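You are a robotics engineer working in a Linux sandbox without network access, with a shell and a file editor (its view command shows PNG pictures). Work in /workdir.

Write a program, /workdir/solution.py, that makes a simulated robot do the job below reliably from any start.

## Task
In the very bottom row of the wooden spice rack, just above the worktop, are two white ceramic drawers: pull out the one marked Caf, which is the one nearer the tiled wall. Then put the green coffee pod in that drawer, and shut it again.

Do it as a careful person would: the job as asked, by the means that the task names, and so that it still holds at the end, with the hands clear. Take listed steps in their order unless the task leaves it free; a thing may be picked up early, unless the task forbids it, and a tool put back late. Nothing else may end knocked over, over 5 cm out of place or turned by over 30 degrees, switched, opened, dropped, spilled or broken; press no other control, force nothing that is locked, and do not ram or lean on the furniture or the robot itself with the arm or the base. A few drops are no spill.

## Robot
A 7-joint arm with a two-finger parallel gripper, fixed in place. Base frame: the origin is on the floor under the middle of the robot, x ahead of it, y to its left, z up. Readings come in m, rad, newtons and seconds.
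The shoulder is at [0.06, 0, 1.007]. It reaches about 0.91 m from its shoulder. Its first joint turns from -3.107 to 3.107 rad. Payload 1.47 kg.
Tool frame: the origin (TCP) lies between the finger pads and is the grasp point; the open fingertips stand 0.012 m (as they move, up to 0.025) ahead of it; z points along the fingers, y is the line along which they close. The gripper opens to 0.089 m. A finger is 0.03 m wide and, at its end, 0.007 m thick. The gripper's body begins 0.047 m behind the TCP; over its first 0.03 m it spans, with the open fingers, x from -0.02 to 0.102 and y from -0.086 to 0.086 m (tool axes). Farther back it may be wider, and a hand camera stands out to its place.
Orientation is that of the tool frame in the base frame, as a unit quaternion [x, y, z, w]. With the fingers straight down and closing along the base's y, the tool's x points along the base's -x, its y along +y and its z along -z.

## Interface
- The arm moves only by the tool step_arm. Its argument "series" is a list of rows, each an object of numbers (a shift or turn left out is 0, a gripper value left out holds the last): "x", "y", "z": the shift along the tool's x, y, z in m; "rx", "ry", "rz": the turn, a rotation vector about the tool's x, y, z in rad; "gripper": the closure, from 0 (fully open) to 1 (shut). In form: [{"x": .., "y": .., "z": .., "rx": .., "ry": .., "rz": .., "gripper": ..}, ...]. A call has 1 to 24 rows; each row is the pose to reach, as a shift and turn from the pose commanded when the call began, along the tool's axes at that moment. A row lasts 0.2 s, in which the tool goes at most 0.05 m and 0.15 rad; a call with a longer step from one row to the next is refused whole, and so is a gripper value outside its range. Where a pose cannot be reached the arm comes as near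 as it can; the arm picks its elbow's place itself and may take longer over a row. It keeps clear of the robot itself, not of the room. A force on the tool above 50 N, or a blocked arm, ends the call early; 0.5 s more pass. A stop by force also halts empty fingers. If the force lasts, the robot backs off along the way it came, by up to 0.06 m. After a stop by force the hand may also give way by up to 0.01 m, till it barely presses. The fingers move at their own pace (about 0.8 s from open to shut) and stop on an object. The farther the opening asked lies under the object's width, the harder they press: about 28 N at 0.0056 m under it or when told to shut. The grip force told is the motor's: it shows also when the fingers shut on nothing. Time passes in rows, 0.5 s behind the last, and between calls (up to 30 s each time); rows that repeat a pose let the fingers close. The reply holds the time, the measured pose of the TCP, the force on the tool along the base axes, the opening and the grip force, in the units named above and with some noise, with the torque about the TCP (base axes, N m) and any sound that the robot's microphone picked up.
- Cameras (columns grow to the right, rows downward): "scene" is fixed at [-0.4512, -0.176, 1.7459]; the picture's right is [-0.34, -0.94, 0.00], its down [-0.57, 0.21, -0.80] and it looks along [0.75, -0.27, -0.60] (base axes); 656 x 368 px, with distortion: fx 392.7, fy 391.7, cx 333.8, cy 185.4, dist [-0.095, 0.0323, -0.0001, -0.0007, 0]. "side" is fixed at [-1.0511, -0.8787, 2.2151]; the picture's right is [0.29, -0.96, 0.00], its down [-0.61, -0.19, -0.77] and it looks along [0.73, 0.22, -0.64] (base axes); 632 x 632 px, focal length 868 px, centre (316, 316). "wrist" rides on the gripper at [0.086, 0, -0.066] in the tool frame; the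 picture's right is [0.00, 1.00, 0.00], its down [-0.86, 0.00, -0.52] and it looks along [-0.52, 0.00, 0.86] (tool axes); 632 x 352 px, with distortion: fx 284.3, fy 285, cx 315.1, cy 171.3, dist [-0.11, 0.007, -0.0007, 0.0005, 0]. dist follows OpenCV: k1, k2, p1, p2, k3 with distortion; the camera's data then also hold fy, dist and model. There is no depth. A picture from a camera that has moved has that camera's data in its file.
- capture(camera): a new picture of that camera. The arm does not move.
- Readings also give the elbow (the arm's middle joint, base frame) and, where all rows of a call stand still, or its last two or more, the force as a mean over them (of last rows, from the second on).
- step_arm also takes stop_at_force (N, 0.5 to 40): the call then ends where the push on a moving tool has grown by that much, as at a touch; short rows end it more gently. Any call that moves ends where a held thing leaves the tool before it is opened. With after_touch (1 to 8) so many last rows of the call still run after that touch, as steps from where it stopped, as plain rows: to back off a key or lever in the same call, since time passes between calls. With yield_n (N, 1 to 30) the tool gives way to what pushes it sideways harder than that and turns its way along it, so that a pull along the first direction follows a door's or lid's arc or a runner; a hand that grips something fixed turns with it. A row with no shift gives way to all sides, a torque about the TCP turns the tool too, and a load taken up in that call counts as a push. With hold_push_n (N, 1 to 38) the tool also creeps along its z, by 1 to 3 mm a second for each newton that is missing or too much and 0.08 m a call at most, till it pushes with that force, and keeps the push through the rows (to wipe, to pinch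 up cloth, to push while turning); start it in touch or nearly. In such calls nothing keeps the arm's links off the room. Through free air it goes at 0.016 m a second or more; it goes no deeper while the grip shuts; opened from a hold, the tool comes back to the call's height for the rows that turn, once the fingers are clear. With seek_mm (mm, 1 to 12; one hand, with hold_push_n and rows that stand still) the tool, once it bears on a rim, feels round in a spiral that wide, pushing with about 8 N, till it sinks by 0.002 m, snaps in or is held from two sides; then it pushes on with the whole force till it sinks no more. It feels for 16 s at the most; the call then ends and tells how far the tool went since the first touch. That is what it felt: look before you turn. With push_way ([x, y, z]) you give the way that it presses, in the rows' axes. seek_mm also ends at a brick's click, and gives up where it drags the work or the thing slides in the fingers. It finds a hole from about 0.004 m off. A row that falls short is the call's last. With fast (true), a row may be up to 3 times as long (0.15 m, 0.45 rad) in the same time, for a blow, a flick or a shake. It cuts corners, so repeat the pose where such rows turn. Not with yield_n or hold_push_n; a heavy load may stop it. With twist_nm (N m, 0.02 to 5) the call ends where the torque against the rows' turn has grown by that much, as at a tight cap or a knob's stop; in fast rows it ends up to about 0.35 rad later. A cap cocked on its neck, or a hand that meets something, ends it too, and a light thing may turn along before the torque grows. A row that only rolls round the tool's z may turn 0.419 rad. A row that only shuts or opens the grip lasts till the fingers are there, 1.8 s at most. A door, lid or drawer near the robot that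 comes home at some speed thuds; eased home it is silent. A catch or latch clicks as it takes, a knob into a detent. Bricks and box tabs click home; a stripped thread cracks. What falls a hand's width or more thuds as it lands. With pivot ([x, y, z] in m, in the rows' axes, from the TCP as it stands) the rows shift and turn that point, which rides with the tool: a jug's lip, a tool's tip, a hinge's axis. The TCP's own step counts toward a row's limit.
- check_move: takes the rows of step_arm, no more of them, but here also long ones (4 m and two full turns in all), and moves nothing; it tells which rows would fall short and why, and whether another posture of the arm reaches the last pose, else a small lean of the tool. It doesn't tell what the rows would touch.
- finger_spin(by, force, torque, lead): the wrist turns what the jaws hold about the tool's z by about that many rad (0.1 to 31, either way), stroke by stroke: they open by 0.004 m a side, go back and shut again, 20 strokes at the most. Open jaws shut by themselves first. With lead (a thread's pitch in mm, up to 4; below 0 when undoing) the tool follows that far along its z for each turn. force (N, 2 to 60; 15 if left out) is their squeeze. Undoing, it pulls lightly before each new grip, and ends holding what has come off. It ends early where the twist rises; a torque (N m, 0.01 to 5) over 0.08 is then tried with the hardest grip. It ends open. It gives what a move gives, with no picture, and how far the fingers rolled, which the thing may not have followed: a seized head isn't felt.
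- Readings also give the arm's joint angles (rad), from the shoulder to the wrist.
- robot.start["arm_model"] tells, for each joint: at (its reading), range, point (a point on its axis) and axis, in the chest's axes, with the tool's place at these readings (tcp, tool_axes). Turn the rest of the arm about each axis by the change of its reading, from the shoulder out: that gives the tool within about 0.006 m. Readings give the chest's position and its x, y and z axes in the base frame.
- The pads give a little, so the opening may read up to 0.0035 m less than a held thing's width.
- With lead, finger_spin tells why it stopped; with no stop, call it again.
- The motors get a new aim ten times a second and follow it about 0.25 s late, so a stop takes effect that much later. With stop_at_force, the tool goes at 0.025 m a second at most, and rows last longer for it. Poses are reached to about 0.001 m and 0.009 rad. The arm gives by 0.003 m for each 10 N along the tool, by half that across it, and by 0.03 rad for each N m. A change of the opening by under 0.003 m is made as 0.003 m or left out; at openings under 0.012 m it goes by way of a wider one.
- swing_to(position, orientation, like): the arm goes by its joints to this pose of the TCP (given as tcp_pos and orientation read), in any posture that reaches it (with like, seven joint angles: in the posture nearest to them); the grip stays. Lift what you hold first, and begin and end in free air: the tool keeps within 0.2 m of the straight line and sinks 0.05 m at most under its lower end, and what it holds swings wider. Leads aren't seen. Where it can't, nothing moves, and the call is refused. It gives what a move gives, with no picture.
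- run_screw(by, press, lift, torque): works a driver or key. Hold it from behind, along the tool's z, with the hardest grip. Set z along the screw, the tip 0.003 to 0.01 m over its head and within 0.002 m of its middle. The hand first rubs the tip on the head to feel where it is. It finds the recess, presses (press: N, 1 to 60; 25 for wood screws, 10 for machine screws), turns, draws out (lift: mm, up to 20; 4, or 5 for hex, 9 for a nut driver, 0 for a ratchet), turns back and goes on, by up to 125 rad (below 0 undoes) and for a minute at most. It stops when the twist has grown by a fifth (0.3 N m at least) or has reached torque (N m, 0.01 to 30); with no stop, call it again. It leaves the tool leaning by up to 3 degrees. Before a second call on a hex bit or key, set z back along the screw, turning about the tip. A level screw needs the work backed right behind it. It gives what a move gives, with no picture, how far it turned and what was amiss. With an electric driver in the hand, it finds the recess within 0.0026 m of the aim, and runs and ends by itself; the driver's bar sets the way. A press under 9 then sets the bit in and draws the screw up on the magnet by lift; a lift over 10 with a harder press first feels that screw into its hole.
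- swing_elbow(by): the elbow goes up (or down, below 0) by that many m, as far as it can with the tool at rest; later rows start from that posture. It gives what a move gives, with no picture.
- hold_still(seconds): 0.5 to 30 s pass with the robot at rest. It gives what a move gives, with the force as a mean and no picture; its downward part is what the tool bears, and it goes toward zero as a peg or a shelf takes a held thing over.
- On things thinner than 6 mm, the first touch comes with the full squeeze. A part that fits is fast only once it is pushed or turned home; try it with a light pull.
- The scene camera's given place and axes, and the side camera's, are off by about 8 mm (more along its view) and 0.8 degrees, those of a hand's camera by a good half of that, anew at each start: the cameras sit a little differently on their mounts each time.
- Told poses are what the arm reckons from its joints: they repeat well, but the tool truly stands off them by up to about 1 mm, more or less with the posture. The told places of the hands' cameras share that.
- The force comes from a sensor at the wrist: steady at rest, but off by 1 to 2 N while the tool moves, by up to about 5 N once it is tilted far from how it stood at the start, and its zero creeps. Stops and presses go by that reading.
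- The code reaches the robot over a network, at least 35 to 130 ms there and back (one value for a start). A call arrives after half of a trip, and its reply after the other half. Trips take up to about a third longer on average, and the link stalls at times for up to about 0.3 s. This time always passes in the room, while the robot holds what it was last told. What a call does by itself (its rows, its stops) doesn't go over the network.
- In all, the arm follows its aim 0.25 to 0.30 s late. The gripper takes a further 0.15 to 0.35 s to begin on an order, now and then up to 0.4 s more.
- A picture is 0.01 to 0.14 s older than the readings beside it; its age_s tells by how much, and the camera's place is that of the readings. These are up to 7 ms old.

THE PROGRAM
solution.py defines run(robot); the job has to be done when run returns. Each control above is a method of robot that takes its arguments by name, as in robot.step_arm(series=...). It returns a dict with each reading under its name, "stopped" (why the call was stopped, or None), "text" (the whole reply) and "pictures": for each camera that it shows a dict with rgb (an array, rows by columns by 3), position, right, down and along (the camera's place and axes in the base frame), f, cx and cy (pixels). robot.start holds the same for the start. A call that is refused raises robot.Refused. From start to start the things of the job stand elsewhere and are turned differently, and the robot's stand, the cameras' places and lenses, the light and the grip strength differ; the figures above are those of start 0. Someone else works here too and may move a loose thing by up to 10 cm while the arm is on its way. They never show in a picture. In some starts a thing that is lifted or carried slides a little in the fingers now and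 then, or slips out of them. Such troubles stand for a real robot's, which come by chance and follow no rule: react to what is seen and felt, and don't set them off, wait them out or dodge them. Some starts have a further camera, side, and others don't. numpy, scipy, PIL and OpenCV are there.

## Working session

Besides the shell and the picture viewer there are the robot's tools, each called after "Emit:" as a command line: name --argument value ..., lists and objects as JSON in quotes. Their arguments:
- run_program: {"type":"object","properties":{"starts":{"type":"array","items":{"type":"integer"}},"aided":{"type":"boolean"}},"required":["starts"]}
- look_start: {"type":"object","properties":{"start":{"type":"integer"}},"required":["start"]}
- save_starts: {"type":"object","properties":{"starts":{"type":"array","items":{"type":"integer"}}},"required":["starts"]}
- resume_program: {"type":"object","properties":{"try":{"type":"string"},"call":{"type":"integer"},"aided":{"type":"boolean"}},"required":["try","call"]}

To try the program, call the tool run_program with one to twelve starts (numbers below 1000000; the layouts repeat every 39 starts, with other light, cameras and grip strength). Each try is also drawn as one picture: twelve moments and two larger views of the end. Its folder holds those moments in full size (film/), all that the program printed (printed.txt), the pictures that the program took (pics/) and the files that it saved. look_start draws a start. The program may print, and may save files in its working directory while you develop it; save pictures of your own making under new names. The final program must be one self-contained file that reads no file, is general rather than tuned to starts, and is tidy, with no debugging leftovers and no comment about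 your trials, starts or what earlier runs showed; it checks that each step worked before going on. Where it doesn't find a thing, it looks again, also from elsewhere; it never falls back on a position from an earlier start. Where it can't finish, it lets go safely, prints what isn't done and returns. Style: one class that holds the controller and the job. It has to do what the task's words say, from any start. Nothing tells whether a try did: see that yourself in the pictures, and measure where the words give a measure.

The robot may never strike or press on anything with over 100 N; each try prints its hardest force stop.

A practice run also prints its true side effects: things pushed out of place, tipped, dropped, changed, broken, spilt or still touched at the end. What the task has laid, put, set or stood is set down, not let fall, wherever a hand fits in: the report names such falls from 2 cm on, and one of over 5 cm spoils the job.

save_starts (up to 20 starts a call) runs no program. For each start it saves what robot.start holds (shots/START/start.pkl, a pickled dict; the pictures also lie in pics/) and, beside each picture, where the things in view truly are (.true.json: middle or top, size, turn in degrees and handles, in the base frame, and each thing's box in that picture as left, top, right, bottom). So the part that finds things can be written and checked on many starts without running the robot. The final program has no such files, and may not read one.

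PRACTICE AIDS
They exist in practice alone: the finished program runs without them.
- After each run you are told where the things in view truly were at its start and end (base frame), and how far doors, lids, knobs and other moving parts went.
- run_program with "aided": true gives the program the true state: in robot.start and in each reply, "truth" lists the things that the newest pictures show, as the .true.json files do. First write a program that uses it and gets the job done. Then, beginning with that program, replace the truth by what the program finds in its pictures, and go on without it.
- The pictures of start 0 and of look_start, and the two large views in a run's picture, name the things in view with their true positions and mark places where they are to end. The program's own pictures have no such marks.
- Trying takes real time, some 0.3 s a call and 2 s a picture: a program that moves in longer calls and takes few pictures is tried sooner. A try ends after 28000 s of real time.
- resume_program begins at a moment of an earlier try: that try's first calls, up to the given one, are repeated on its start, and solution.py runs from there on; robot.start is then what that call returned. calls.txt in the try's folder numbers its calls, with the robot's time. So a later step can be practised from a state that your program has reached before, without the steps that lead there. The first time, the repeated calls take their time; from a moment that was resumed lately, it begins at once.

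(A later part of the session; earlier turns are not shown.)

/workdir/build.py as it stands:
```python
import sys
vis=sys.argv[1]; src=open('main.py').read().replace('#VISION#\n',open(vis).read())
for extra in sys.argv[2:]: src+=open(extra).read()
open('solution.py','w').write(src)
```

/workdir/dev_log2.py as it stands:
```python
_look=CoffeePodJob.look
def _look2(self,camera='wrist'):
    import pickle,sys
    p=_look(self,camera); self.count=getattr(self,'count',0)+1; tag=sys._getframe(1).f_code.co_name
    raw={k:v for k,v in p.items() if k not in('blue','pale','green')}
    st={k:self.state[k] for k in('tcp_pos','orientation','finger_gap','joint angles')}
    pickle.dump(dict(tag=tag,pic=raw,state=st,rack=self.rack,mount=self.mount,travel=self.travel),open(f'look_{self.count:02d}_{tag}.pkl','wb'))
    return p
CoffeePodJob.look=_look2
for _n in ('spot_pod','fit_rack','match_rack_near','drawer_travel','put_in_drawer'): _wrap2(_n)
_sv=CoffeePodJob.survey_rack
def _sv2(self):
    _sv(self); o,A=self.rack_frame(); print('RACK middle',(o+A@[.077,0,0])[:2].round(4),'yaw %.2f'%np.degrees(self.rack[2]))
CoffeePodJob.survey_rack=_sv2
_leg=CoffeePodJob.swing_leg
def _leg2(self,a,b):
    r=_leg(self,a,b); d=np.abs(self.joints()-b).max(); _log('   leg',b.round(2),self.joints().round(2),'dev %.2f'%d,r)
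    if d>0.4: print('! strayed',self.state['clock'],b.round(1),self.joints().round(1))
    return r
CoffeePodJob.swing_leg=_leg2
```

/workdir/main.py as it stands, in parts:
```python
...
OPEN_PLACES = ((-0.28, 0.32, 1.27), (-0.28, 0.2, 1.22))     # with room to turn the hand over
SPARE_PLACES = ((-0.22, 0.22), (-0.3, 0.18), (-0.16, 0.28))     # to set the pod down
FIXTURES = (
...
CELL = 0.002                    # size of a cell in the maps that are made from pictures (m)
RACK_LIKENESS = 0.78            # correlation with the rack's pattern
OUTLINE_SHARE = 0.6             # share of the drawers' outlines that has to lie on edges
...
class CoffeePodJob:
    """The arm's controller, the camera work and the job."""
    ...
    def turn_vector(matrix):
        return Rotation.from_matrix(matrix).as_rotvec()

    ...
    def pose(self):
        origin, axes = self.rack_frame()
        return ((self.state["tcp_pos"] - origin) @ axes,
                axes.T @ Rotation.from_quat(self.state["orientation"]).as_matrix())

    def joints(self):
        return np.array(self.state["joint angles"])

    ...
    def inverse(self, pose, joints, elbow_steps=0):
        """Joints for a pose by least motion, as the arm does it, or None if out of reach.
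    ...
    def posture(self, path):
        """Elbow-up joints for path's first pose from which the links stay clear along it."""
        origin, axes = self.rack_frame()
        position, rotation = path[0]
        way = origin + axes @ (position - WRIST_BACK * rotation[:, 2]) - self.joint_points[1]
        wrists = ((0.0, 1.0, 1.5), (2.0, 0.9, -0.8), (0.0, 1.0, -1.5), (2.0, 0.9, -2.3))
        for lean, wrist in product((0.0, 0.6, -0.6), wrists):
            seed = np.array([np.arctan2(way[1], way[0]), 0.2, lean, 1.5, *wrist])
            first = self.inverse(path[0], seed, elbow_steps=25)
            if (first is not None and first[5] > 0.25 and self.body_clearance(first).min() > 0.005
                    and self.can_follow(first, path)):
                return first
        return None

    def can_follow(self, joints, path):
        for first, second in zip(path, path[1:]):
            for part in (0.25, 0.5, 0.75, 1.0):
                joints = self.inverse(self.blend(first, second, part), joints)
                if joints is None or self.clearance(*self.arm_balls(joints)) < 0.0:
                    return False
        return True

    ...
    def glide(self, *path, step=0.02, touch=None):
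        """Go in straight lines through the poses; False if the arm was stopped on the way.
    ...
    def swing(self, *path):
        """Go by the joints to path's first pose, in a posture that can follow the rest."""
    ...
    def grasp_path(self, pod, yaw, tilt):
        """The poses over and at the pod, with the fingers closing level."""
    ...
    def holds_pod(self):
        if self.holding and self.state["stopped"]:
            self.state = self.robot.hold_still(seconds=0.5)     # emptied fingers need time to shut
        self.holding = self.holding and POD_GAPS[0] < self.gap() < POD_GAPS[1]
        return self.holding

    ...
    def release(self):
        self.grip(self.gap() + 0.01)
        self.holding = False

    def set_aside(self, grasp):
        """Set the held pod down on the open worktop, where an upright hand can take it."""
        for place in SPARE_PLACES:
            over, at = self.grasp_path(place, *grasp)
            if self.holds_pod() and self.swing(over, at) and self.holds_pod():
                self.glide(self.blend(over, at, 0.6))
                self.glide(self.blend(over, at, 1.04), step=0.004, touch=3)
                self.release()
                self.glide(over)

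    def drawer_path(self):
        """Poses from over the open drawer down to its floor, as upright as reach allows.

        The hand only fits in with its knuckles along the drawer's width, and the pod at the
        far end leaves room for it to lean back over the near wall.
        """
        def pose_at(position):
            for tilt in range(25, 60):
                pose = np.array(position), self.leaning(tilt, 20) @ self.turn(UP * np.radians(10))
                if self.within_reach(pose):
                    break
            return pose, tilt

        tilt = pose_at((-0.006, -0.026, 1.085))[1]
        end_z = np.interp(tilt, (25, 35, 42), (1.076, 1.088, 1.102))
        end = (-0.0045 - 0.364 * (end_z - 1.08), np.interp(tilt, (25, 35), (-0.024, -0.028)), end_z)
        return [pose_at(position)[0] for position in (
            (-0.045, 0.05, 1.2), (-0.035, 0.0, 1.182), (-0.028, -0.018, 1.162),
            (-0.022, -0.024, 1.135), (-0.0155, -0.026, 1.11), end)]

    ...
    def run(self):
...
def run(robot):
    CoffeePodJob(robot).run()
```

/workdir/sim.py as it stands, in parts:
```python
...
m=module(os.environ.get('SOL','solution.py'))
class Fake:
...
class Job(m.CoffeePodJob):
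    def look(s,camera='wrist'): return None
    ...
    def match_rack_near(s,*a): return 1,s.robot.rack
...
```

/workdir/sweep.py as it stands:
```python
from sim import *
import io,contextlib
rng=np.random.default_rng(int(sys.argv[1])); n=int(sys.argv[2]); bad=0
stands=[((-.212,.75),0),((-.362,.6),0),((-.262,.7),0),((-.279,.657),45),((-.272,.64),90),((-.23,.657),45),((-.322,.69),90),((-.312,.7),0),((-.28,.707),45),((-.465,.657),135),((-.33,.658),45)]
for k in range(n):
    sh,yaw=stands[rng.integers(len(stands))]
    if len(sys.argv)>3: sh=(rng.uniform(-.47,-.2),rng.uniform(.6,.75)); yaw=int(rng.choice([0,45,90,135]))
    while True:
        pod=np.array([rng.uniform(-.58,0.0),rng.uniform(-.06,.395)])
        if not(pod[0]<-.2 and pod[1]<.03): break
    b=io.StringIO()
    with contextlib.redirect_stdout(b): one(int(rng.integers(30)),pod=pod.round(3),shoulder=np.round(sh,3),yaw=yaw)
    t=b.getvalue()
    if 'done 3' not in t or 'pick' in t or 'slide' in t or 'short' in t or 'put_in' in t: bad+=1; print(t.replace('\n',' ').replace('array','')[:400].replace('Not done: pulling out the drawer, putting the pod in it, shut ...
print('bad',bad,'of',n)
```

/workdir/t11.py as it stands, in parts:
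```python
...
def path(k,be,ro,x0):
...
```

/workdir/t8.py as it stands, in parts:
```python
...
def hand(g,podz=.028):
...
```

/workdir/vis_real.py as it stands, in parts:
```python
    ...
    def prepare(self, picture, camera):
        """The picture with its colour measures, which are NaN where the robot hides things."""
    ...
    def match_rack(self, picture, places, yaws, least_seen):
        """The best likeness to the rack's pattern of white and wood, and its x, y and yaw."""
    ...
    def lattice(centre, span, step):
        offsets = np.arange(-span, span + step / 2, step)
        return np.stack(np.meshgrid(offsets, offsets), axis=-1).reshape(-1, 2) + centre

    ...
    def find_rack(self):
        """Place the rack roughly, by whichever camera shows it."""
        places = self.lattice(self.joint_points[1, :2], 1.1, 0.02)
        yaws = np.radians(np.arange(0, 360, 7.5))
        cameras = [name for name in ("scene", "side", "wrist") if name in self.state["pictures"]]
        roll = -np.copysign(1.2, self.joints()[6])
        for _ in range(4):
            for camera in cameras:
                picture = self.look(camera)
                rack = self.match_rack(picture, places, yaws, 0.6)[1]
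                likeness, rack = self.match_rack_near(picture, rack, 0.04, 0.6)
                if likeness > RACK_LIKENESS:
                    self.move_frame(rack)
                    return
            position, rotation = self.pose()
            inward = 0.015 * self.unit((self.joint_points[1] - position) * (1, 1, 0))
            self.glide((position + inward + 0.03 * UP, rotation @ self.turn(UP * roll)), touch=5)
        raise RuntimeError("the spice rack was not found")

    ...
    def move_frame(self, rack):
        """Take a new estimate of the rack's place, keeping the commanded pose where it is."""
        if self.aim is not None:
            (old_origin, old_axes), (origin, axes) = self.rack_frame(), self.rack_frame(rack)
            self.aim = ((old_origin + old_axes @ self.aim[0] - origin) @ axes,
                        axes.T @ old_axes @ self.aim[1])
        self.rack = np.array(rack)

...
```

```bash
cd /workdir && for s in 107 47; do echo == $s; sed -n '/find_pod/,$p' runs/023_start$s/log.txt | cut -c1-200 | grep -v "^grip" | head -62; done
```

```text
== 107
## find_pod [-0.0624  0.0048] travel 0.0000 cpu 0.1
## plan_grasp None travel 0.0000 cpu 0.0
## plan_grasp (285, 68) travel 0.0000 cpu 0.0
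   leg [-1.16 -0.33 -0.01  2.01 -0.95  0.97  1.11] [-1.15 -0.33 -0.02  2.01 -0.95  0.97  1.11] dev 0.01 True
   leg [-1.1  -0.15 -0.    2.13 -1.71  0.68  1.86] [-1.11 -0.15  0.    2.13 -1.71  0.68  1.86] dev 0.00 True
   leg [-1.05  0.03 -0.    2.25 -2.48  0.4   2.61] [-1.04  0.03 -0.01  2.25 -2.48  0.39  2.62] dev 0.01 True
swing t=32.0 p=[-0.0851  0.0894  0.9791] z=[ 0.24 -0.89 -0.38] F=[ 0.6 -0.  -0.3] gap=0.0598 q=[-1.   0.  -0.   2.3 -2.5  0.4  2.6] ->True 
## spot_pod [-0.062  0.002] travel 0.0000 cpu 0.0
glide t=34.7 p=[-0.0745  0.047   0.9624] z=[ 0.24 -0.89 -0.38] F=[ 0.5  0.4 -0.8] gap=0.0598 q=[-1.1  0.2 -0.   2.1 -2.5  0.4  2.7] ->True 
glide t=37.0 p=[-0.0653  0.0149  0.9488] z=[ 0.24 -0.89 -0.38] F=[ 0.5  0.2 -0.8] gap=0.0598 q=[-1.1  0.3 -0.   2.  -2.6  0.4  2.7] ->True 
## spot_pod [-0.0626  0.0013] travel 0.0000 cpu 0.0
glide t=41.8 p=[-0.0847  0.087   0.9785] z=[ 0.24 -0.89 -0.38] F=[ 0.5  0.1 -0.7] gap=0.0326 q=[-1.   0.  -0.   2.2 -2.5  0.4  2.6] ->True 
## pick (285, 68) travel 0.0000 cpu 0.1
swing t=41.8 p=[-0.0847  0.087   0.9785] z=[ 0.24 -0.89 -0.38] F=[ 0.5  0.1 -0.7] gap=0.0326 q=[-1.   0.  -0.   2.2 -2.5  0.4  2.6] ->False 
swing t=41.8 p=[-0.0847  0.087   0.9785] z=[ 0.24 -0.89 -0.38] F=[ 0.5  0.1 -0.7] gap=0.0326 q=[-1.   0.  -0.   2.2 -2.5  0.4  2.6] ->False 
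swing t=41.8 p=[-0.0847  0.087   0.9785] z=[ 0.24 -0.89 -0.38] F=[ 0.5  0.1 -0.7] gap=0.0326 q=[-1.   0.  -0.   2.2 -2.5  0.4  2.6] ->False 
   leg [-1.1  -0.14 -0.01  2.13 -1.72  0.68  1.86] [-1.04 -0.14 -0.06  2.13 -1.72  0.69  1.86] dev 0.06 True
   leg [-1.16 -0.33 -0.01  2.01 -0.95  0.97  1.11] [-1.14 -0.33 -0.03  2.01 -0.95  0.97  1.11] dev 0.02 True
   leg [-1.23 -0.51 -0.    1.89 -0.18  1.26  0.35] [-1.2  -0.51 -0.02  1.9  -0.19  1.26  0.36] dev 0.03 True
swing t=49.4 p=[-0.2603  0.2     1.2504] z=[ 0.   -0.51 -0.86] F=[-0.2  0.   0. ] gap=0.0887 q=[-1.2 -0.5 -0.   1.9 -0.2  1.3  0.4] ->True 
## spot_pod [-0.0809  0.0741] travel 0.0000 cpu 0.1
## find_pod [-0.0809  0.0741] travel 0.0000 cpu 0.1
## plan_grasp None travel 0.0000 cpu 0.0
## plan_grasp (270, 68) travel 0.0000 cpu 0.0
   leg [-1.   -0.31 -0.01  2.18 -1.03  1.    1.34] [-0.98 -0.31 -0.02  2.17 -1.03  1.01  1.33] dev 0.01 True
   leg [-0.79 -0.11 -0.    2.46 -1.87  0.75  2.31] [-0.81 -0.11  0.02  2.46 -1.87  0.74  2.32] dev 0.02 True
swing t=56.4 p=[-0.0813  0.1618  0.9782] z=[ 0.   -0.93 -0.37] F=[ 0.5  0.1 -0.5] gap=0.0598 q=[-0.8 -0.1  0.   2.5 -1.9  0.7  2.3] ->True 
## spot_pod [-0.082   0.0708] travel 0.0000 cpu 0.0
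glide t=59.1 p=[-0.0821  0.1173  0.9618] z=[ 0.   -0.93 -0.37] F=[ 0.4  0.1 -0.2] gap=0.0598 q=[-0.8  0.  -0.   2.3 -2.   0.7  2.4] ->True 
glide t=61.4 p=[-0.0825  0.084   0.9492] z=[ 0.   -0.93 -0.37] F=[ 0.2  0.5 -0.6] gap=0.0598 q=[-0.9  0.1 -0.1  2.2 -2.   0.7  2.4] ->True 
## spot_pod [-0.0811  0.0704] travel 0.0000 cpu 0.0
glide t=66.9 p=[-0.0825  0.1583  0.9789] z=[ 0.   -0.93 -0.37] F=[ 0.6  0.4 -0.6] gap=0.0323 q=[-0.8 -0.1 -0.   2.5 -1.9  0.7  2.3] ->True 
## pick (270, 68) travel 0.0000 cpu 0.1
swing t=66.9 p=[-0.0825  0.1583  0.9789] z=[ 0.   -0.93 -0.37] F=[ 0.6  0.4 -0.6] gap=0.0323 q=[-0.8 -0.1 -0.   2.5 -1.9  0.7  2.3] ->False 
swing t=66.9 p=[-0.0825  0.1583  0.9789] z=[ 0.   -0.93 -0.37] F=[ 0.6  0.4 -0.6] gap=0.0323 q=[-0.8 -0.1 -0.   2.5 -1.9  0.7  2.3] ->False 
   leg [-0.35 -0.65 -0.47  2.51 -1.85  1.48  2.24] [-0.37 -0.65 -0.46  2.51 -1.84  1.47  2.24] dev 0.02 True
   leg [-0.12 -0.88  0.    3.04 -1.31  1.26  2.1 ] [-0.11 -0.89 -0.01  3.05 -1.31  1.26  2.1 ] dev 0.01 True
swing t=70.7 p=[-0.1604  0.3682  0.9789] z=[ 0.   -0.93 -0.37] F=[ 0.4  0.5 -0.7] gap=0.0323 q=[-0.1 -0.9 -0.   3.  -1.3  1.3  2.1] ->True 
glide t=72.0 p=[-0.1603  0.3228  0.9609] z=[ 0.   -0.93 -0.38] F=[ 0.2 -0.1 -0.3] gap=0.0323 q=[-0.2 -0.8 -0.2  3.  -1.6  1.1  2.2] ->True 
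glide t=74.7 p=[-0.1601  0.2912  0.9498] z=[ 0.   -0.93 -0.37] F=[0.3 0.6 2.8] gap=0.0323 q=[-0.3 -0.6 -0.3  3.  -1.8  1.   2.3] ->False stopped in row 9: the force on the tool changed by as much as w
glide t=77.8 p=[-0.1596  0.3683  0.9792] z=[-0.   -0.93 -0.38] F=[0.3 0.4 0. ] gap=0.0425 q=[-0.1 -0.9  0.   3.  -1.3  1.3  2.1] ->True 
   leg [-0.01 -0.74 -0.09  2.38 -1.35  1.26  1.39] [-0.01 -0.74 -0.09  2.38 -1.34  1.26  1.38] dev 0.01 True
   leg [ 0.11 -0.61 -0.19  1.73 -1.39  1.25  0.67] [ 0.09 -0.6  -0.19  1.72 -1.37  1.25  0.66] dev 0.02 True
   leg [-0.56 -0.56 -0.1   1.81 -0.78  1.26  0.51] [-0.56 -0.56 -0.1   1.82 -0.78  1.25  0.51] dev 0.01 True
   leg [-1.23 -0.51 -0.    1.89 -0.18  1.26  0.35] [-1.2  -0.51 -0.02  1.89 -0.19  1.26  0.36] dev 0.03 True
swing t=86.2 p=[-0.2603  0.2001  1.2501] z=[-0.   -0.5  -0.87] F=[ 0.4  0.1 -0.1] gap=0.0887 q=[-1.2 -0.5 -0.   1.9 -0.2  1.3  0.4] ->True 
## spot_pod [-0.1597  0.2792] travel 0.0000 cpu 0.1
## find_pod [-0.1597  0.2792] travel 0.0000 cpu 0.5
## plan_grasp (195, 0) travel 0.0000 cpu 0.1
   leg [-1.21 -0.56 -0.06  2.02 -0.2   1.18  0.33] [-1.2  -0.56 -0.06  2.02 -0.2   1.18  0.34] dev 0.00 True
   leg [-1.24 -0.32 -0.04  2.05  0.58  1.12 -0.07] [-1.19 -0.32 -0.08  2.06  0.56  1.11 -0.06] dev 0.05 True
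   leg [-1.27 -0.08 -0.02  2.08  1.37  1.06 -0.47] [-1.21 -0.08 -0.08  2.08  1.36  1.06 -0.48] dev 0.07 True
   leg [-1.3   0.17  0.    2.11  2.15  1.   -0.88] [-1.2   0.17 -0.11  2.11  2.15  1.01 -0.87] dev 0.11 True
swing t=94.9 p=[-0.0624  0.0354  1.0659] z=[ 0.87 -0.5  -0.  ] F=[ 0.3 -0.5 -1.6] gap=0.0887 q=[-1.2  0.2 -0.1  2.1  2.2  1.  -0.9] ->True 
glide t=95.8 p=[-0.0622  0.0357  1.066 ] z=[ 0.87 -0.5   0.  ] F=[ 0.6 -0.5 -1.3] gap=0.0887 q=[-1.2  0.2 -0.1  2.1  2.2  1.  -0.9] ->True 
## drawer_travel -0.0009999999999999922 travel 0.0000 cpu 0.1
## measure_travel None travel 0.0000 cpu 0.1
glide t=99.6 p=[-0.0361  0.0207  1.066 ] z=[ 0.87 -0.5   0.  ] F=[ 0.2 -0.9 -1.4] gap=0.0405 q=[-1.2  0.2 -0.   2.   2.2  1.  -0.9] ->True 
glide t=101.7 p=[-0.0103  0.0061  1.0661] z=[ 0.87 -0.5  -0.  ] F=[ 0.2 -0.6 -1.8] gap=0.0405 q=[-1.2  0.3  0.   1.9  2.2  0.9 -0.9] ->True 
glide t=107.6 p=[-0.0805  0.0062  1.0654] z=[ 0.87 -0.5  -0.  ] F=[ 0.1  1.  -1.6] gap=0.0173 q=[-1.3  0.2 -0.1  2.   2.1  1.  -0.8] ->True 
glide t=115.4 p=[-0.0952  0.0063  1.0656] z=[ 0.87 -0.5  -0.01] F=[ 1.2  0.6 -2.2] gap=0.0173 q=[-1.3  0.2 -0.1  2.   2.1  1.1 -0.8] ->False stopped in row 9: the force on the tool changed by as much 
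glide t=118.9 p=[-0.147   0.0361  1.0665] z=[ 0.86 -0.5   0.  ] F=[ 0.1 -0.7 -1.2] gap=0.0394 q=[-1.4  0.1 -0.1  2.2  2.   1.2 -0.8] ->True 
== 47
## find_pod [-0.0848  0.0317] travel 0.0000 cpu 0.1
## plan_grasp None travel 0.0000 cpu 0.0
## plan_grasp (270, 68) travel 0.0000 cpu 0.0
   leg [-1.44 -0.12 -0.01  1.85 -0.78  0.93  0.84] [-1.44 -0.12 -0.01  1.84 -0.78  0.93  0.84] dev 0.01 True
   leg [-1.34 -0.   -0.    2.01 -1.55  0.68  1.67] [-1.4  -0.    0.06  2.   -1.55  0.68  1.67] dev 0.07 True
   leg [-1.23  0.12 -0.    2.16 -2.32  0.43  2.5 ] [-1.33  0.12  0.1   2.17 -2.32  0.44  2.49] dev 0.10 True
swing t=29.7 p=[-0.0842  0.1194  0.9787] z=[ 0.   -0.93 -0.37] F=[-0.8 -0.4  0.3] gap=0.0601 q=[-1.3  0.1  0.1  2.2 -2.3  0.4  2.5] ->True 
## spot_pod [-0.0847  0.0307] travel 0.0000 cpu 0.0
glide t=32.5 p=[-0.0844  0.077   0.9629] z=[-0.   -0.93 -0.37] F=[-0.7 -0.4  0.5] gap=0.0601 q=[-1.2  0.3 -0.   2.  -2.4  0.4  2.5] ->True 
glide t=34.7 p=[-0.0853  0.044   0.9494] z=[-0.   -0.93 -0.37] F=[-0.2 -0.3  0.2] gap=0.0601 q=[-1.3  0.4 -0.   1.9 -2.4  0.4  2.6] ->True 
## spot_pod [-0.0847  0.0303] travel 0.0000 cpu 0.0
glide t=39.9 p=[-0.0843  0.1189  0.9789] z=[ 0.   -0.93 -0.37] F=[-0.3 -0.3  0.1] gap=0.0323 q=[-1.2  0.1 -0.   2.2 -2.3  0.4  2.5] ->True 
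## pick (270, 68) travel 0.0000 cpu 0.1
swing t=39.9 p=[-0.0843  0.1189  0.9789] z=[ 0.   -0.93 -0.37] F=[-0.3 -0.3  0.1] gap=0.0323 q=[-1.2  0.1 -0.   2.2 -2.3  0.4  2.5] ->False 
   leg [-1.81 -0.29  0.08  2.12 -2.24 -0.22  2.35] [-1.87 -0.3   0.12  2.14 -2.13 -0.22  2.25] dev 0.11 True
   leg [-2.41 -0.69  0.19  2.07 -2.16 -0.87  2.21] [-2.4  -0.69  0.18  2.07 -2.17 -0.86  2.22] dev 0.02 True
glide t=46.2 p=[-0.2485  0.2538  1.3913] z=[ 0.02 -0.99  0.12] F=[-0.3 -0.3  0.4] gap=0.0323 q=[-2.1 -0.6  0.1  2.3 -1.1 -0.5  1.1] ->True 
   leg [-2.37 -0.67  0.27  2.21 -1.21 -0.62  1.29] [-2.07 -0.64  0.12  2.25 -1.13 -0.46  1.09] dev 0.30 True
   leg [-2.33 -0.64  0.35  2.35 -0.25 -0.36  0.37] [-2.31 -0.64  0.35  2.35 -0.21 -0.36  0.33] dev 0.04 True
   leg [-2.29 -0.62  0.44  2.48  0.7  -0.1  -0.55] [-2.28 -0.62  0.42  2.49  0.65 -0.1  -0.51] dev 0.05 True
   leg [-2.24 -0.6   0.52  2.62  1.65  0.16 -1.46] [-2.17 -0.57  0.47  2.62  1.65  0.11 -1.48] dev 0.07 True
   leg [-2.2  -0.57  0.61  2.76  2.6   0.42 -2.38] [-2.21 -0.58  0.61  2.76  2.61  0.41 -2.38] dev 0.01 True
swing t=54.0 p=[-0.3     0.2677  0.9789] z=[-0.   -0.93 -0.38] F=[-0.5 -0.2  0.4] gap=0.0323 q=[-2.2 -0.6  0.6  2.8  2.6  0.4 -2.4] ->True 
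glide t=55.3 p=[-0.2998  0.2232  0.961 ] z=[-0.   -0.93 -0.38] F=[-0.7  0.   0.2] gap=0.0323 q=[-2.4 -0.4  0.8  2.6  2.8  0.5 -2.6] ->True 
glide t=58.0 p=[-0.3005  0.191   0.949 ] z=[-0.   -0.93 -0.37] F=[-0.3 -0.1  0.4] gap=0.0323 q=[-2.5 -0.2  0.8  2.5  2.9  0.5 -2.8] ->False stopped in row 9: the force on the tool changed by as much a
glide t=60.9 p=[-0.3002  0.2682  0.9795] z=[ 0.01 -0.93 -0.37] F=[-0.2 -0.4  0.2] gap=0.0424 q=[-2.2 -0.6  0.6  2.8  2.6  0.4 -2.4] ->True 
   leg [-1.99 -0.47  0.4   2.41  1.72  0.67 -1.58] [-1.92 -0.46  0.35  2.4   1.7   0.64 -1.58] dev 0.07 True
   leg [-1.78 -0.36  0.2   2.05  0.86  0.92 -0.79] [-1.75 -0.35  0.18  2.05  0.85  0.92 -0.78] dev 0.03 True
   leg [-1.56 -0.24 -0.    1.69 -0.    1.18  0.01] [-1.52 -0.24 -0.04  1.68 -0.02  1.18  0.02] dev 0.04 True
swing t=67.9 p=[-0.2596  0.1998  1.2503] z=[ 0.   -0.5  -0.87] F=[0.1 0.1 0.1] gap=0.0888 q=[-1.5 -0.2 -0.   1.7 -0.   1.2  0. ] ->True 
## spot_pod [-0.2979  0.1778] travel 0.0000 cpu 0.1
## find_pod [-0.2979  0.1778] travel 0.0000 cpu 0.1
## plan_grasp (195, 0) travel 0.0000 cpu 0.1
   leg [-1.53  0.09 -0.02  1.73  0.95  1.15 -0.34] [-1.41  0.09 -0.15  1.73  0.96  1.17 -0.35] dev 0.13 True
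   leg [-1.54  0.42  0.    1.78  1.92  1.13 -0.71] [-1.56  0.42  0.02  1.78  1.91  1.13 -0.7 ] dev 0.02 True
swing t=73.9 p=[-0.0629  0.0358  1.0656] z=[ 0.87 -0.5  -0.  ] F=[-1.1 -0.5 -0.5] gap=0.0888 q=[-1.6  0.4  0.   1.8  1.9  1.1 -0.7] ->True 
glide t=74.8 p=[-0.0626  0.0357  1.0659] z=[ 0.87 -0.5  -0.  ] F=[-0.4  0.   0.1] gap=0.0888 q=[-1.6  0.4  0.   1.8  1.9  1.1 -0.7] ->True 
## drawer_travel -0.0009999999999999922 travel 0.0000 cpu 0.1
## measure_travel None travel 0.0000 cpu 0.1
glide t=78.9 p=[-0.0368  0.0207  1.0661] z=[ 0.87 -0.5  -0.  ] F=[-0.7 -0.1  0.1] gap=0.0405 q=[-1.5  0.5  0.   1.7  1.9  1.1 -0.7] ->True 
glide t=80.9 p=[-0.0103  0.0058  1.0655] z=[ 0.87 -0.5  -0.  ] F=[-0.4  0.  -0.1] gap=0.0405 q=[-1.5  0.5  0.   1.6  1.9  1.  -0.7] ->True 
glide t=86.6 p=[-0.0802  0.0059  1.0651] z=[ 0.87 -0.5  -0.  ] F=[ 0.7  0.4 -2.8] gap=0.0172 q=[-1.6  0.5 -0.   1.6  1.9  1.1 -0.6] ->True 
glide t=95.1 p=[-0.0953  0.0057  1.0651] z=[ 0.87 -0.5  -0.01] F=[ 0.6  1.1 -1.5] gap=0.0172 q=[-1.6  0.5 -0.   1.6  1.9  1.2 -0.6] ->False stopped in row 12: the force on the tool changed by as much 
glide t=98.7 p=[-0.1471  0.0362  1.0654] z=[ 0.87 -0.5   0.01] F=[-0.2 -0.3  0. ] gap=0.0396 q=[-1.7  0.4 -0.1  1.8  1.8  1.3 -0.7] ->True 
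glide t=101.1 p=[-0.1469  0.0361  1.0651] z=[ 0.87 -0.5   0.01] F=[-0.1 -0.3  0. ] gap=0.0883 q=[-1.7  0.4 -0.1  1.8  1.8  1.3 -0.7] ->True 
## drawer_travel 0.08450000000000009 travel 0.0849 cpu 0.1
## measure_travel None travel 0.0845 cpu 0.1
## plan_grasp (195, 0) travel 0.0850 cpu 0.1
   leg [-1.73  0.19 -0.12  1.98  1.73  1.39 -0.61] [-1.72  0.18 -0.14  1.98  1.73  1.39 -0.61] dev 0.02 True
   leg [-1.69  0.17 -0.06  1.83  0.86  1.35  0.32] [-1.57  0.17 -0.18  1.83  0.88  1.36  0.31] dev 0.12 True
   leg [-1.64  0.15  0.    1.68 -0.    1.31  1.24] [-1.63  0.15 -0.01  1.68  0.    1.31  1.24] dev 0.01 True
swing t=108.8 p=[-0.2982  0.1774  1.0304] z=[-0. -0. -1.] F=[ 0.   0.3 -0.1] gap=0.0596 q=[-1.6  0.1 -0.   1.7  0.   1.3  1.2] ->True 
## spot_pod [-0.3011  0.1771] travel 0.0850 cpu 0.0
glide t=111.4 p=[-0.3016  0.1771  0.9865] z=[-0. -0. -1.] F=[-0.3  0.1  0.1] gap=0.0596 q=[-1.6  0.2 -0.   1.8  0.   1.2  1.2] ->True 
glide t=113.6 p=[-0.3004  0.1769  0.9499] z=[-0. -0. -1.] F=[-0.1  0.2  0.2] gap=0.0596 q=[-1.6  0.2 -0.   1.9  0.   1.1  1.2] ->True 
## spot_pod [-0.2998  0.1767] travel 0.0850 cpu 0.0
glide t=118.8 p=[-0.3013  0.1774  1.03  ] z=[-0. -0. -1.] F=[-0.1 -0.1 -0.3] gap=0.0323 q=[-1.6  0.2 -0.1  1.7  0.   1.3  1.2] ->True 
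## pick (195, 0) travel 0.0850 cpu 0.2
   leg [-1.65 -0.07 -0.11  1.79 -0.01  1.41  1.12] [-1.63 -0.06 -0.13  1.79 -0.01  1.42  1.12] dev 0.02 True
   leg [-1.31  0.44 -0.    0.97  0.21  1.23  1.91] [-1.28  0.45 -0.05  0.97  0.24  1.24  1.9 ] dev 0.05 True
swing t=122.2 p=[-0.0444  0.0501  1.1995] z=[ 0.31 -0.4  -0.86] F=[-0.  -0.1 -0.1] gap=0.0323 q=[-1.3  0.4 -0.1  1.   0.2  1.2  1.9] ->True 
glide t=130.9 p=[-0.0028 -0.0242  1.0767] z=[ 0.31 -0.4  -0.86] F=[-0.2  0.  -0.1] gap=0.0323 q=[-1.2  0.8 -0.1  0.8  0.3  1.1  1.9] ->True 
```

```bash
cd /workdir && python3 - <<'E'
s=open('main.py').read()
old=s[s.index("        for lean, wrist in product((0.0, 0.6, -0.6), wrists):"):s.index("            first = self.inverse(path[0], seed")]
new='''        seeds = [np.array([np.arctan2(way[1], way[0]), 0.2, lean, 1.5, *wrist])
                 for lean, wrist in product((0.0, 0.6, -0.6), wrists)]
        if np.linalg.norm(self.turn_vector(self.pose()[1].T @ rotation)) < 0.1:
            seeds.insert(0, self.joints())
        for seed in seeds:
'''
s=s.replace(old,new)
old=s[s.index("    def set_aside(self, grasp):"):s.index("    def drawer_path(self):")]
new='''    def set_aside(self, grasp):
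        """Set a held pod down on the open worktop, or else on whatever is under the hand."""
        for place in SPARE_PLACES:
            over, at = self.grasp_path(place, *grasp)
            if not self.holds_pod() or (self.can_follow(self.joints(), [self.pose(), over, at])
                                        and self.swing(over, at)):
                break
        if self.holds_pod():
            position, rotation = self.pose()
            self.glide((np.r_[position[:2], at[0][2] - 0.004], rotation), step=0.004, touch=3)
            self.release()
            self.glide((position, rotation))

'''
s=s.replace(old,new)
s=s.replace("SPARE_PLACES = ((-0.22, 0.22), (-0.3, 0.18), (-0.16, 0.28))     # to set the pod down","SPARE_PLACES = ((-0.2, 0.2), (-0.16, 0.1), (-0.1, 0.22))    # to set the pod down")
open('main.py','w').write(s)
E
python3 build.py vis_real.py && cat > t46.py <<'E'
from sim import *
import io,contextlib
rng=np.random.default_rng(int(sys.argv[1])); n=int(sys.argv[2])
for k in range(n):
    i=int(rng.choice([8,21,29,1,11,15,16,18,22,23,25,5,0,24])); pod=np.array([rng.uniform(-.1,.03),rng.uniform(-.06,.26)]).round(3)
    f=Fake(i,pod=pod); j=Job(f); ev=[]
    sa=j.set_aside
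    def g(gr):
        r0=f.rad; sa(gr); ev.append((gr,((f.pod-f.o)@f.R).round(3).tolist(),round(f.rad-r0,1)))
    j.set_aside=g; t=time.time()
    with contextlib.redirect_stdout(io.StringIO()): j.run()
    print(i,pod,j.done,ev,f.log,'%.0fs'%(time.time()-t),flush=True)
E
timeout 550 python3 t46.py 0 40
```

```text
5 [-0.065 -0.047] 3 [((150, -20), [-0.224, 0.214, 0.928], np.float64(1.2))] [] 1s
22 [-0.098  0.2  ] 3 [] [] 1s
23 [-0.021  0.173] 3 [((315, 60), [-0.249, 0.249, 0.928], np.float64(1.0))] [] 2s
0 [-0.029  0.239] 3 [] [] 1s
1 [-0.1    0.214] 3 [] [] 1s
5 [-0.096  0.173] 3 [] [] 1s
5 [0.012 0.113] 3 [((15, 60), [-0.267, 0.182, 0.928], np.float64(0.6))] [] 1s
29 [-0.061  0.075] 3 [((195, 0), [-0.2, 0.2, 0.928], np.float64(0.8))] [] 1s
15 [-0.084  0.155] 3 [] [] 1s
8 [-0.016  0.137] 3 [((15, 60), [-0.267, 0.182, 0.928], np.float64(0.5))] [] 1s
25 [0.03  0.254] 3 [((270, 68), [-0.2, 0.274, 0.928], np.float64(0.7))] [] 1s
15 [-0.011  0.148] 3 [((330, 68), [-0.264, 0.237, 0.928], np.float64(1.0))] [] 1s
5 [-0.049 -0.017] 3 [((165, -20), [-0.226, 0.207, 0.928], np.float64(1.1))] [] 1s
23 [-0.006  0.108] 3 [((345, 50), [-0.259, 0.216, 0.928], np.float64(0.6))] [] 1s
15 [-0.037  0.225] 3 [] [] 1s
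11 [0.021 0.054] 3 [((345, 68), [-0.272, 0.219, 0.928], np.float64(0.6))] [] 1s
23 [-0.058  0.13 ] 3 [] [] 1s
22 [-0.056  0.065] 3 [((195, -10), [-0.213, 0.196, 0.928], np.float64(0.8))] [] 1s
11 [-0.07   0.139] 3 [] [] 1s
0 [-0.089  0.206] 3 [] [] 1s
15 [-0.069  0.22 ] 3 [] [] 1s
5 [-0.092  0.048] 3 [] [] 1s
22 [-0.041  0.195] 3 [] [] 1s
29 [-0.07  -0.043] 3 [((135, -10), [-0.21, 0.21, 0.928], np.float64(1.4))] [] 1s
18 [-0.074 -0.031] 3 [((165, -20), [-0.226, 0.207, 0.928], np.float64(1.3))] [] 1s
15 [-0.025  0.036] 3 [((180, -20), [-0.227, 0.2, 0.928], np.float64(0.9))] [] 1s
0 [-0.074  0.241] 3 [] [] 1s
23 [-0.053 -0.026] 3 [((165, -20), [-0.226, 0.207, 0.928], np.float64(1.1))] [] 1s
18 [0.021 0.081] 3 [((345, 68), [-0.272, 0.219, 0.928], np.float64(0.8))] [] 1s
22 [0.024 0.1  ] 3 [((15, 68), [-0.272, 0.181, 0.928], np.float64(0.7))] [] 1s
8 [-0.019  0.258] 3 [] [] 1s
15 [0.023 0.087] 3 [((345, 68), [-0.272, 0.219, 0.928], np.float64(0.8))] [] 1s
5 [-0.035  0.109] 3 [((195, -20), [-0.226, 0.193, 0.928], np.float64(0.4))] [] 1s
25 [0.002 0.073] 3 [((330, 60), [-0.26, 0.235, 0.928], np.float64(0.6))] [] 1s
1 [-0.008  0.238] 3 [((300, 60), [-0.195, 0.16, 0.928], np.float64(4.2))] ['set_aside[-0.24  0.27  0.99]P'] 1s
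25 [-0.085  0.173] 3 [] [] 1s
24 [ 0.026 -0.055] 3 [((345, 68), [-0.272, 0.219, 0.928], np.float64(1.3))] [] 1s
0 [0.012 0.254] 3 [((315, 60), [-0.249, 0.249, 0.928], np.float64(0.7))] [] 1s
5 [-0.081  0.251] 3 [] [] 1s
24 [0.016 0.203] 3 [((330, 68), [-0.264, 0.237, 0.928], np.float64(0.6))] [] 1s
```

```bash
cd /workdir && cat > t47.py <<'E'
from sim import *
ids=[int(x) for x in sys.argv[1:]] or sorted(int(x) for x in os.listdir('shots'))
out=[]
for i in ids:
    f=Fake(i); j=m.CoffeePodJob(f)
    places=j.lattice(j.joint_points[1,:2],1.1,.02); yaws=np.radians(np.arange(0,360,7.5)); res=[]
    for cam in ('scene','side','wrist'):
        if cam not in f.start['pictures']: continue
        p=j.prepare(f.start['pictures'][cam],cam); r=j.match_rack(p,places,yaws,.6)[1]; l,r=j.match_rack_near(p,r,.04,.6)
        e=np.linalg.norm(r[:2]-f.rack[:2]); a=np.degrees((r[2]-f.rack[2]+np.pi)%(2*np.pi)-np.pi); res.append((cam,round(float(l),2),round(float(e),3),round(float(a),1)))
        if l>m.RACK_LIKENESS: break
    out.append((i,*res[-1]))
    if len(res)>1 or l<.87 or e>.045 or abs(a)>5: print(i,res,flush=True)
print(len(out),'min likeness',min(o[2] for o in out),'max err',max(o[3] for o in out),max(abs(o[4]) for o in out))
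E
timeout 570 python3 t47.py
```

```text
1 [('scene', 0.86, 0.021, 0.0)]
2 [('scene', 0.86, 0.013, 0.0)]
5 [('scene', 0.85, 0.012, 1.5)]
25 [('scene', 0.86, 0.022, 1.5)]
26 [('scene', 0.9, 0.05, 0.0)]
28 [('scene', 0.86, 0.038, 1.5)]
43 [('scene', 0.86, 0.017, -1.5)]
46 [('scene', 0.86, 0.013, -1.5)]
51 [('scene', 0.87, 0.05, 3.0)]
3924 [('scene', 0.9, 0.045, -1.5)]
3944 [('scene', 0.83, 0.013, 0.0)]
4119 [('scene', 0.87, 0.022, 0.0)]
4236 [('scene', 0.8, 0.041, 1.5)]
70 min likeness 0.8 max err 0.05 4.5
```

```bash
cd /workdir && cat > t48.py <<'E'
from sim import *
ids=[int(x) for x in sys.argv[1:]] or sorted(int(x) for x in os.listdir('shots'))
for i in ids:
    f=Fake(i); j=m.CoffeePodJob(f)
    places=j.lattice(j.joint_points[1,:2],1.1,.02); yaws=np.radians(np.arange(0,360,7.5)); res=[]
    far=places[np.linalg.norm(places-f.rack[:2],axis=1)>.13]
    for cam in ('scene','side','wrist'):
        if cam not in f.start['pictures']: res.append('    -     '); continue
        p=j.prepare(f.start['pictures'][cam],cam); l,r=j.match_rack_near(p,f.rack,.04,.6)
        l2,r2=j.match_rack(p,far,yaws,.6); l2,r2=j.match_rack_near(p,r2,.02,.6)
        res.append('%.2f/%.2f '%(l,l2))
    print(i,*res,flush=True)
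E
timeout 570 python3 t48.py > a.txt; sort -k2 a.txt | head -14; for k in 2 3 4; do awk -v k=$k '{split($k,a,"/"); print a[2]}' a.txt | sort -n | tail -5 | tr '\n' ' '; echo; done; wc -l a.txt; grep -c -- " - " a.txt
```

```text
4236 0.80/0.66  0.90/0.61  0.44/0.61 
3944 0.83/0.69  0.93/0.67  0.00/0.61 
5 0.85/0.62  0.91/0.64  0.56/0.55 
43 0.86/0.61  0.92/0.64  0.00/0.58 
1 0.86/0.63  0.91/0.66  0.00/0.58 
46 0.86/0.64  0.93/0.64  0.00/0.57 
2 0.86/0.67  0.93/0.63  0.91/0.55 
28 0.86/0.68  0.91/0.68  0.00/0.57 
25 0.86/0.70  0.88/0.60  0.39/0.64 
51 0.86/0.70  0.94/0.63  0.00/0.55 
3905 0.87/0.62  0.92/0.62  0.69/0.54 
4119 0.87/0.69  0.94/0.59  0.34/0.61 
14 0.88/0.56  0.92/0.68  0.75/0.59 
64 0.88/0.66  0.89/0.69  0.80/0.56 
0.72 0.72 0.72 0.73 0.74 
0.75 0.76 0.77 0.77 0.78 
0.69 0.69 0.71 0.71 0.73 
70 a.txt
0
```

View /workdir/shots/4236/pics/000_scene.png

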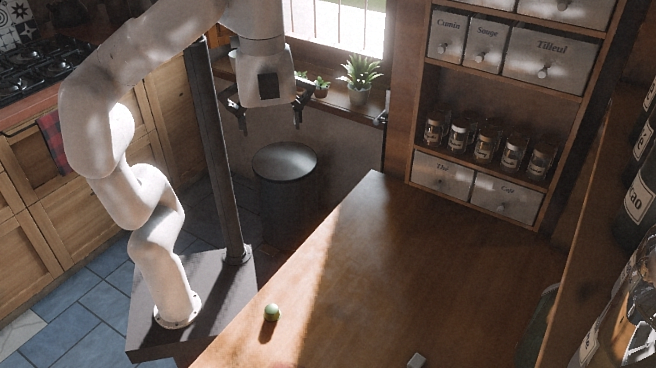

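```bash
cd /workdir && cat > t49.py <<'E'
from sim import *
ids=[int(x) for x in sys.argv[1:]] or sorted(int(x) for x in os.listdir('shots'))
R=[]
for i in ids:
    f=Fake(i); j=m.CoffeePodJob(f)
    places=j.lattice(j.joint_points[1,:2],1.1,.02); yaws=np.radians(np.arange(0,360,7.5))
    for cam in ('scene','side','wrist'):
        p=j.prepare(f.start['pictures'][cam],cam); l0,r=j.match_rack(p,places,yaws,.6); l,r=j.match_rack_near(p,r,.04,.6)
        l2,_=j.match_rack(p,places[np.linalg.norm(places-r[:2],axis=1)>.2],yaws,.6)
        R.append((i,cam,np.linalg.norm(r[:2]-f.rack[:2])<.07,l0,l,l2))
pickle.dump(R,open('viz/R.pkl','wb'))
for cam in ('scene','side','wrist'):
    for ok in (True,False):
        x=np.array([(r[4],r[4]-r[5]) for r in R if r[1]==cam and r[2]==ok])
        if len(x): print(cam,ok,len(x),'lik',np.percentile(x[:,0],[0,5,50,95,100]).round(2),'margin',np.percentile(x[:,1],[0,5,50,95,100]).round(2))
print([(r[0],round(r[4],2),round(r[4]-r[5],2)) for r in R if not r[2] and r[4]>.66])
E
timeout 570 python3 t49.py
```

```text
scene True 70 lik [0.8  0.86 0.91 0.94 0.95] margin [0.17 0.24 0.32 0.39 0.41]
side True 69 lik [0.62 0.89 0.92 0.96 0.96] margin [0.13 0.24 0.36 0.42 0.45]
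side False 1 lik [0.57 0.57 0.57 0.57 0.57] margin [0.1 0.1 0.1 0.1 0.1]
wrist True 36 lik [0.59 0.66 0.83 0.95 0.96] margin [0.05 0.07 0.33 0.47 0.49]
wrist False 34 lik [0.54 0.55 0.6  0.72 0.76] margin [0.04 0.04 0.08 0.22 0.32]
[(14, np.float64(0.76), np.float64(0.32)), (22, np.float64(0.67), np.float64(0.18)), (3963, np.float64(0.71), np.float64(0.23)), (4158, np.float64(0.73), np.float64(0.21))]
```

```bash
cd /workdir && grep -h "match_rack_near" runs/0[12]*/log.txt | sed 's/.*float64(\([0-9.]*\)).*/\1/' | sort -n | head -5 | tr '\n' ' '; echo; grep -h "fit_rack" runs/01[4-9]*/log.txt runs/02*/log.txt | awk '{print $3}' | sort -n | head -8 | tr '\n' ' '; echo; grep -c "drawer_travel None" runs/01[4-9]*/log.txt runs/02*/log.txt | grep -v ":0"
python3 - <<'E'
s=open('/workdir/vis_real.py').read()
old=s[s.index("        cameras = [name for name in (\"scene\""):s.index("                    self.move_frame(rack)\n                    return\n")]
new='''        cameras = [name for name in RACK_LIKENESS if name in self.state["pictures"]]
        roll = -np.copysign(1.2, self.joints()[6])
        for _ in range(4):
            for camera in cameras:
                picture = self.look(camera)
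                rack = self.match_rack(picture, places, yaws, 0.6)[1]
                likeness, rack = self.match_rack_near(picture, rack, 0.04, 0.6)
                elsewhere = places[np.linalg.norm(places - rack[:2], axis=1) > 0.2]
                rival = self.match_rack(picture, elsewhere, yaws, 0.6)[0]
                if likeness > max(RACK_LIKENESS[camera], rival + 0.1):
'''
s=s.replace(old,new)
s=s.replace("                if likeness > RACK_LIKENESS:\n","                if likeness > RACK_LIKENESS[\"wrist\"]:\n")
open('/workdir/vis_real.py','w').write(s)
s=open('/workdir/main.py').read()
s=s.replace("RACK_LIKENESS = 0.78            # correlation with the rack's pattern","RACK_LIKENESS = {\"scene\": 0.7, \"side\": 0.7, \"wrist\": 0.78}      # correlation with its pattern")
open('/workdir/main.py','w').write(s)
E
python3 build.py vis_real.py && grep -n RACK_LIKENESS solution.py && python3 sim.py | cut -c1-150 | awk '$4!=3 || $NF!="[]"'; timeout 400 python3 sweep.py 5 150
```

```text
0.8594510268543548 0.8594594011968121 0.8617666192368894 0.8617666192368894 0.8748769115350129 
0.8986486486486487 0.9 0.9041095890410958 0.9072847682119205 0.9084507042253521 0.9103448275862069 0.912751677852349 0.9173913043478261 
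80:RACK_LIKENESS = {"scene": 0.7, "side": 0.7, "wrist": 0.78}      # correlation with its pattern
480:        cameras = [name for name in RACK_LIKENESS if name in self.state["pictures"]]
489:                if likeness > max(RACK_LIKENESS[camera], rival + 0.1):
566:                if likeness > RACK_LIKENESS["wrist"]:
bad 0 of 150
```

```bash
cd /workdir && awk 'length>100{print FILENAME": "FNR": "length}' solution.py; python3 - <<'E'
import re,ast
s=open('/workdir/solution.py').read(); t=ast.parse(s)
names=[n.targets[0].id for n in t.body if isinstance(n,ast.Assign)]+[f.name for c in t.body if isinstance(c,ast.ClassDef) for f in c.body if isinstance(f,ast.FunctionDef)]
print([n for n in names if len(re.findall(r'\b'+n+r'\b',s))<2], len(s.splitlines()))
E
python3 -m pyflakes solution.py 2>&1 | head; python3 build.py vis_real.py dev_log.py dev_log2.py
```

```text
['__init__'] 894
python3.13: No module named pyflakes
```

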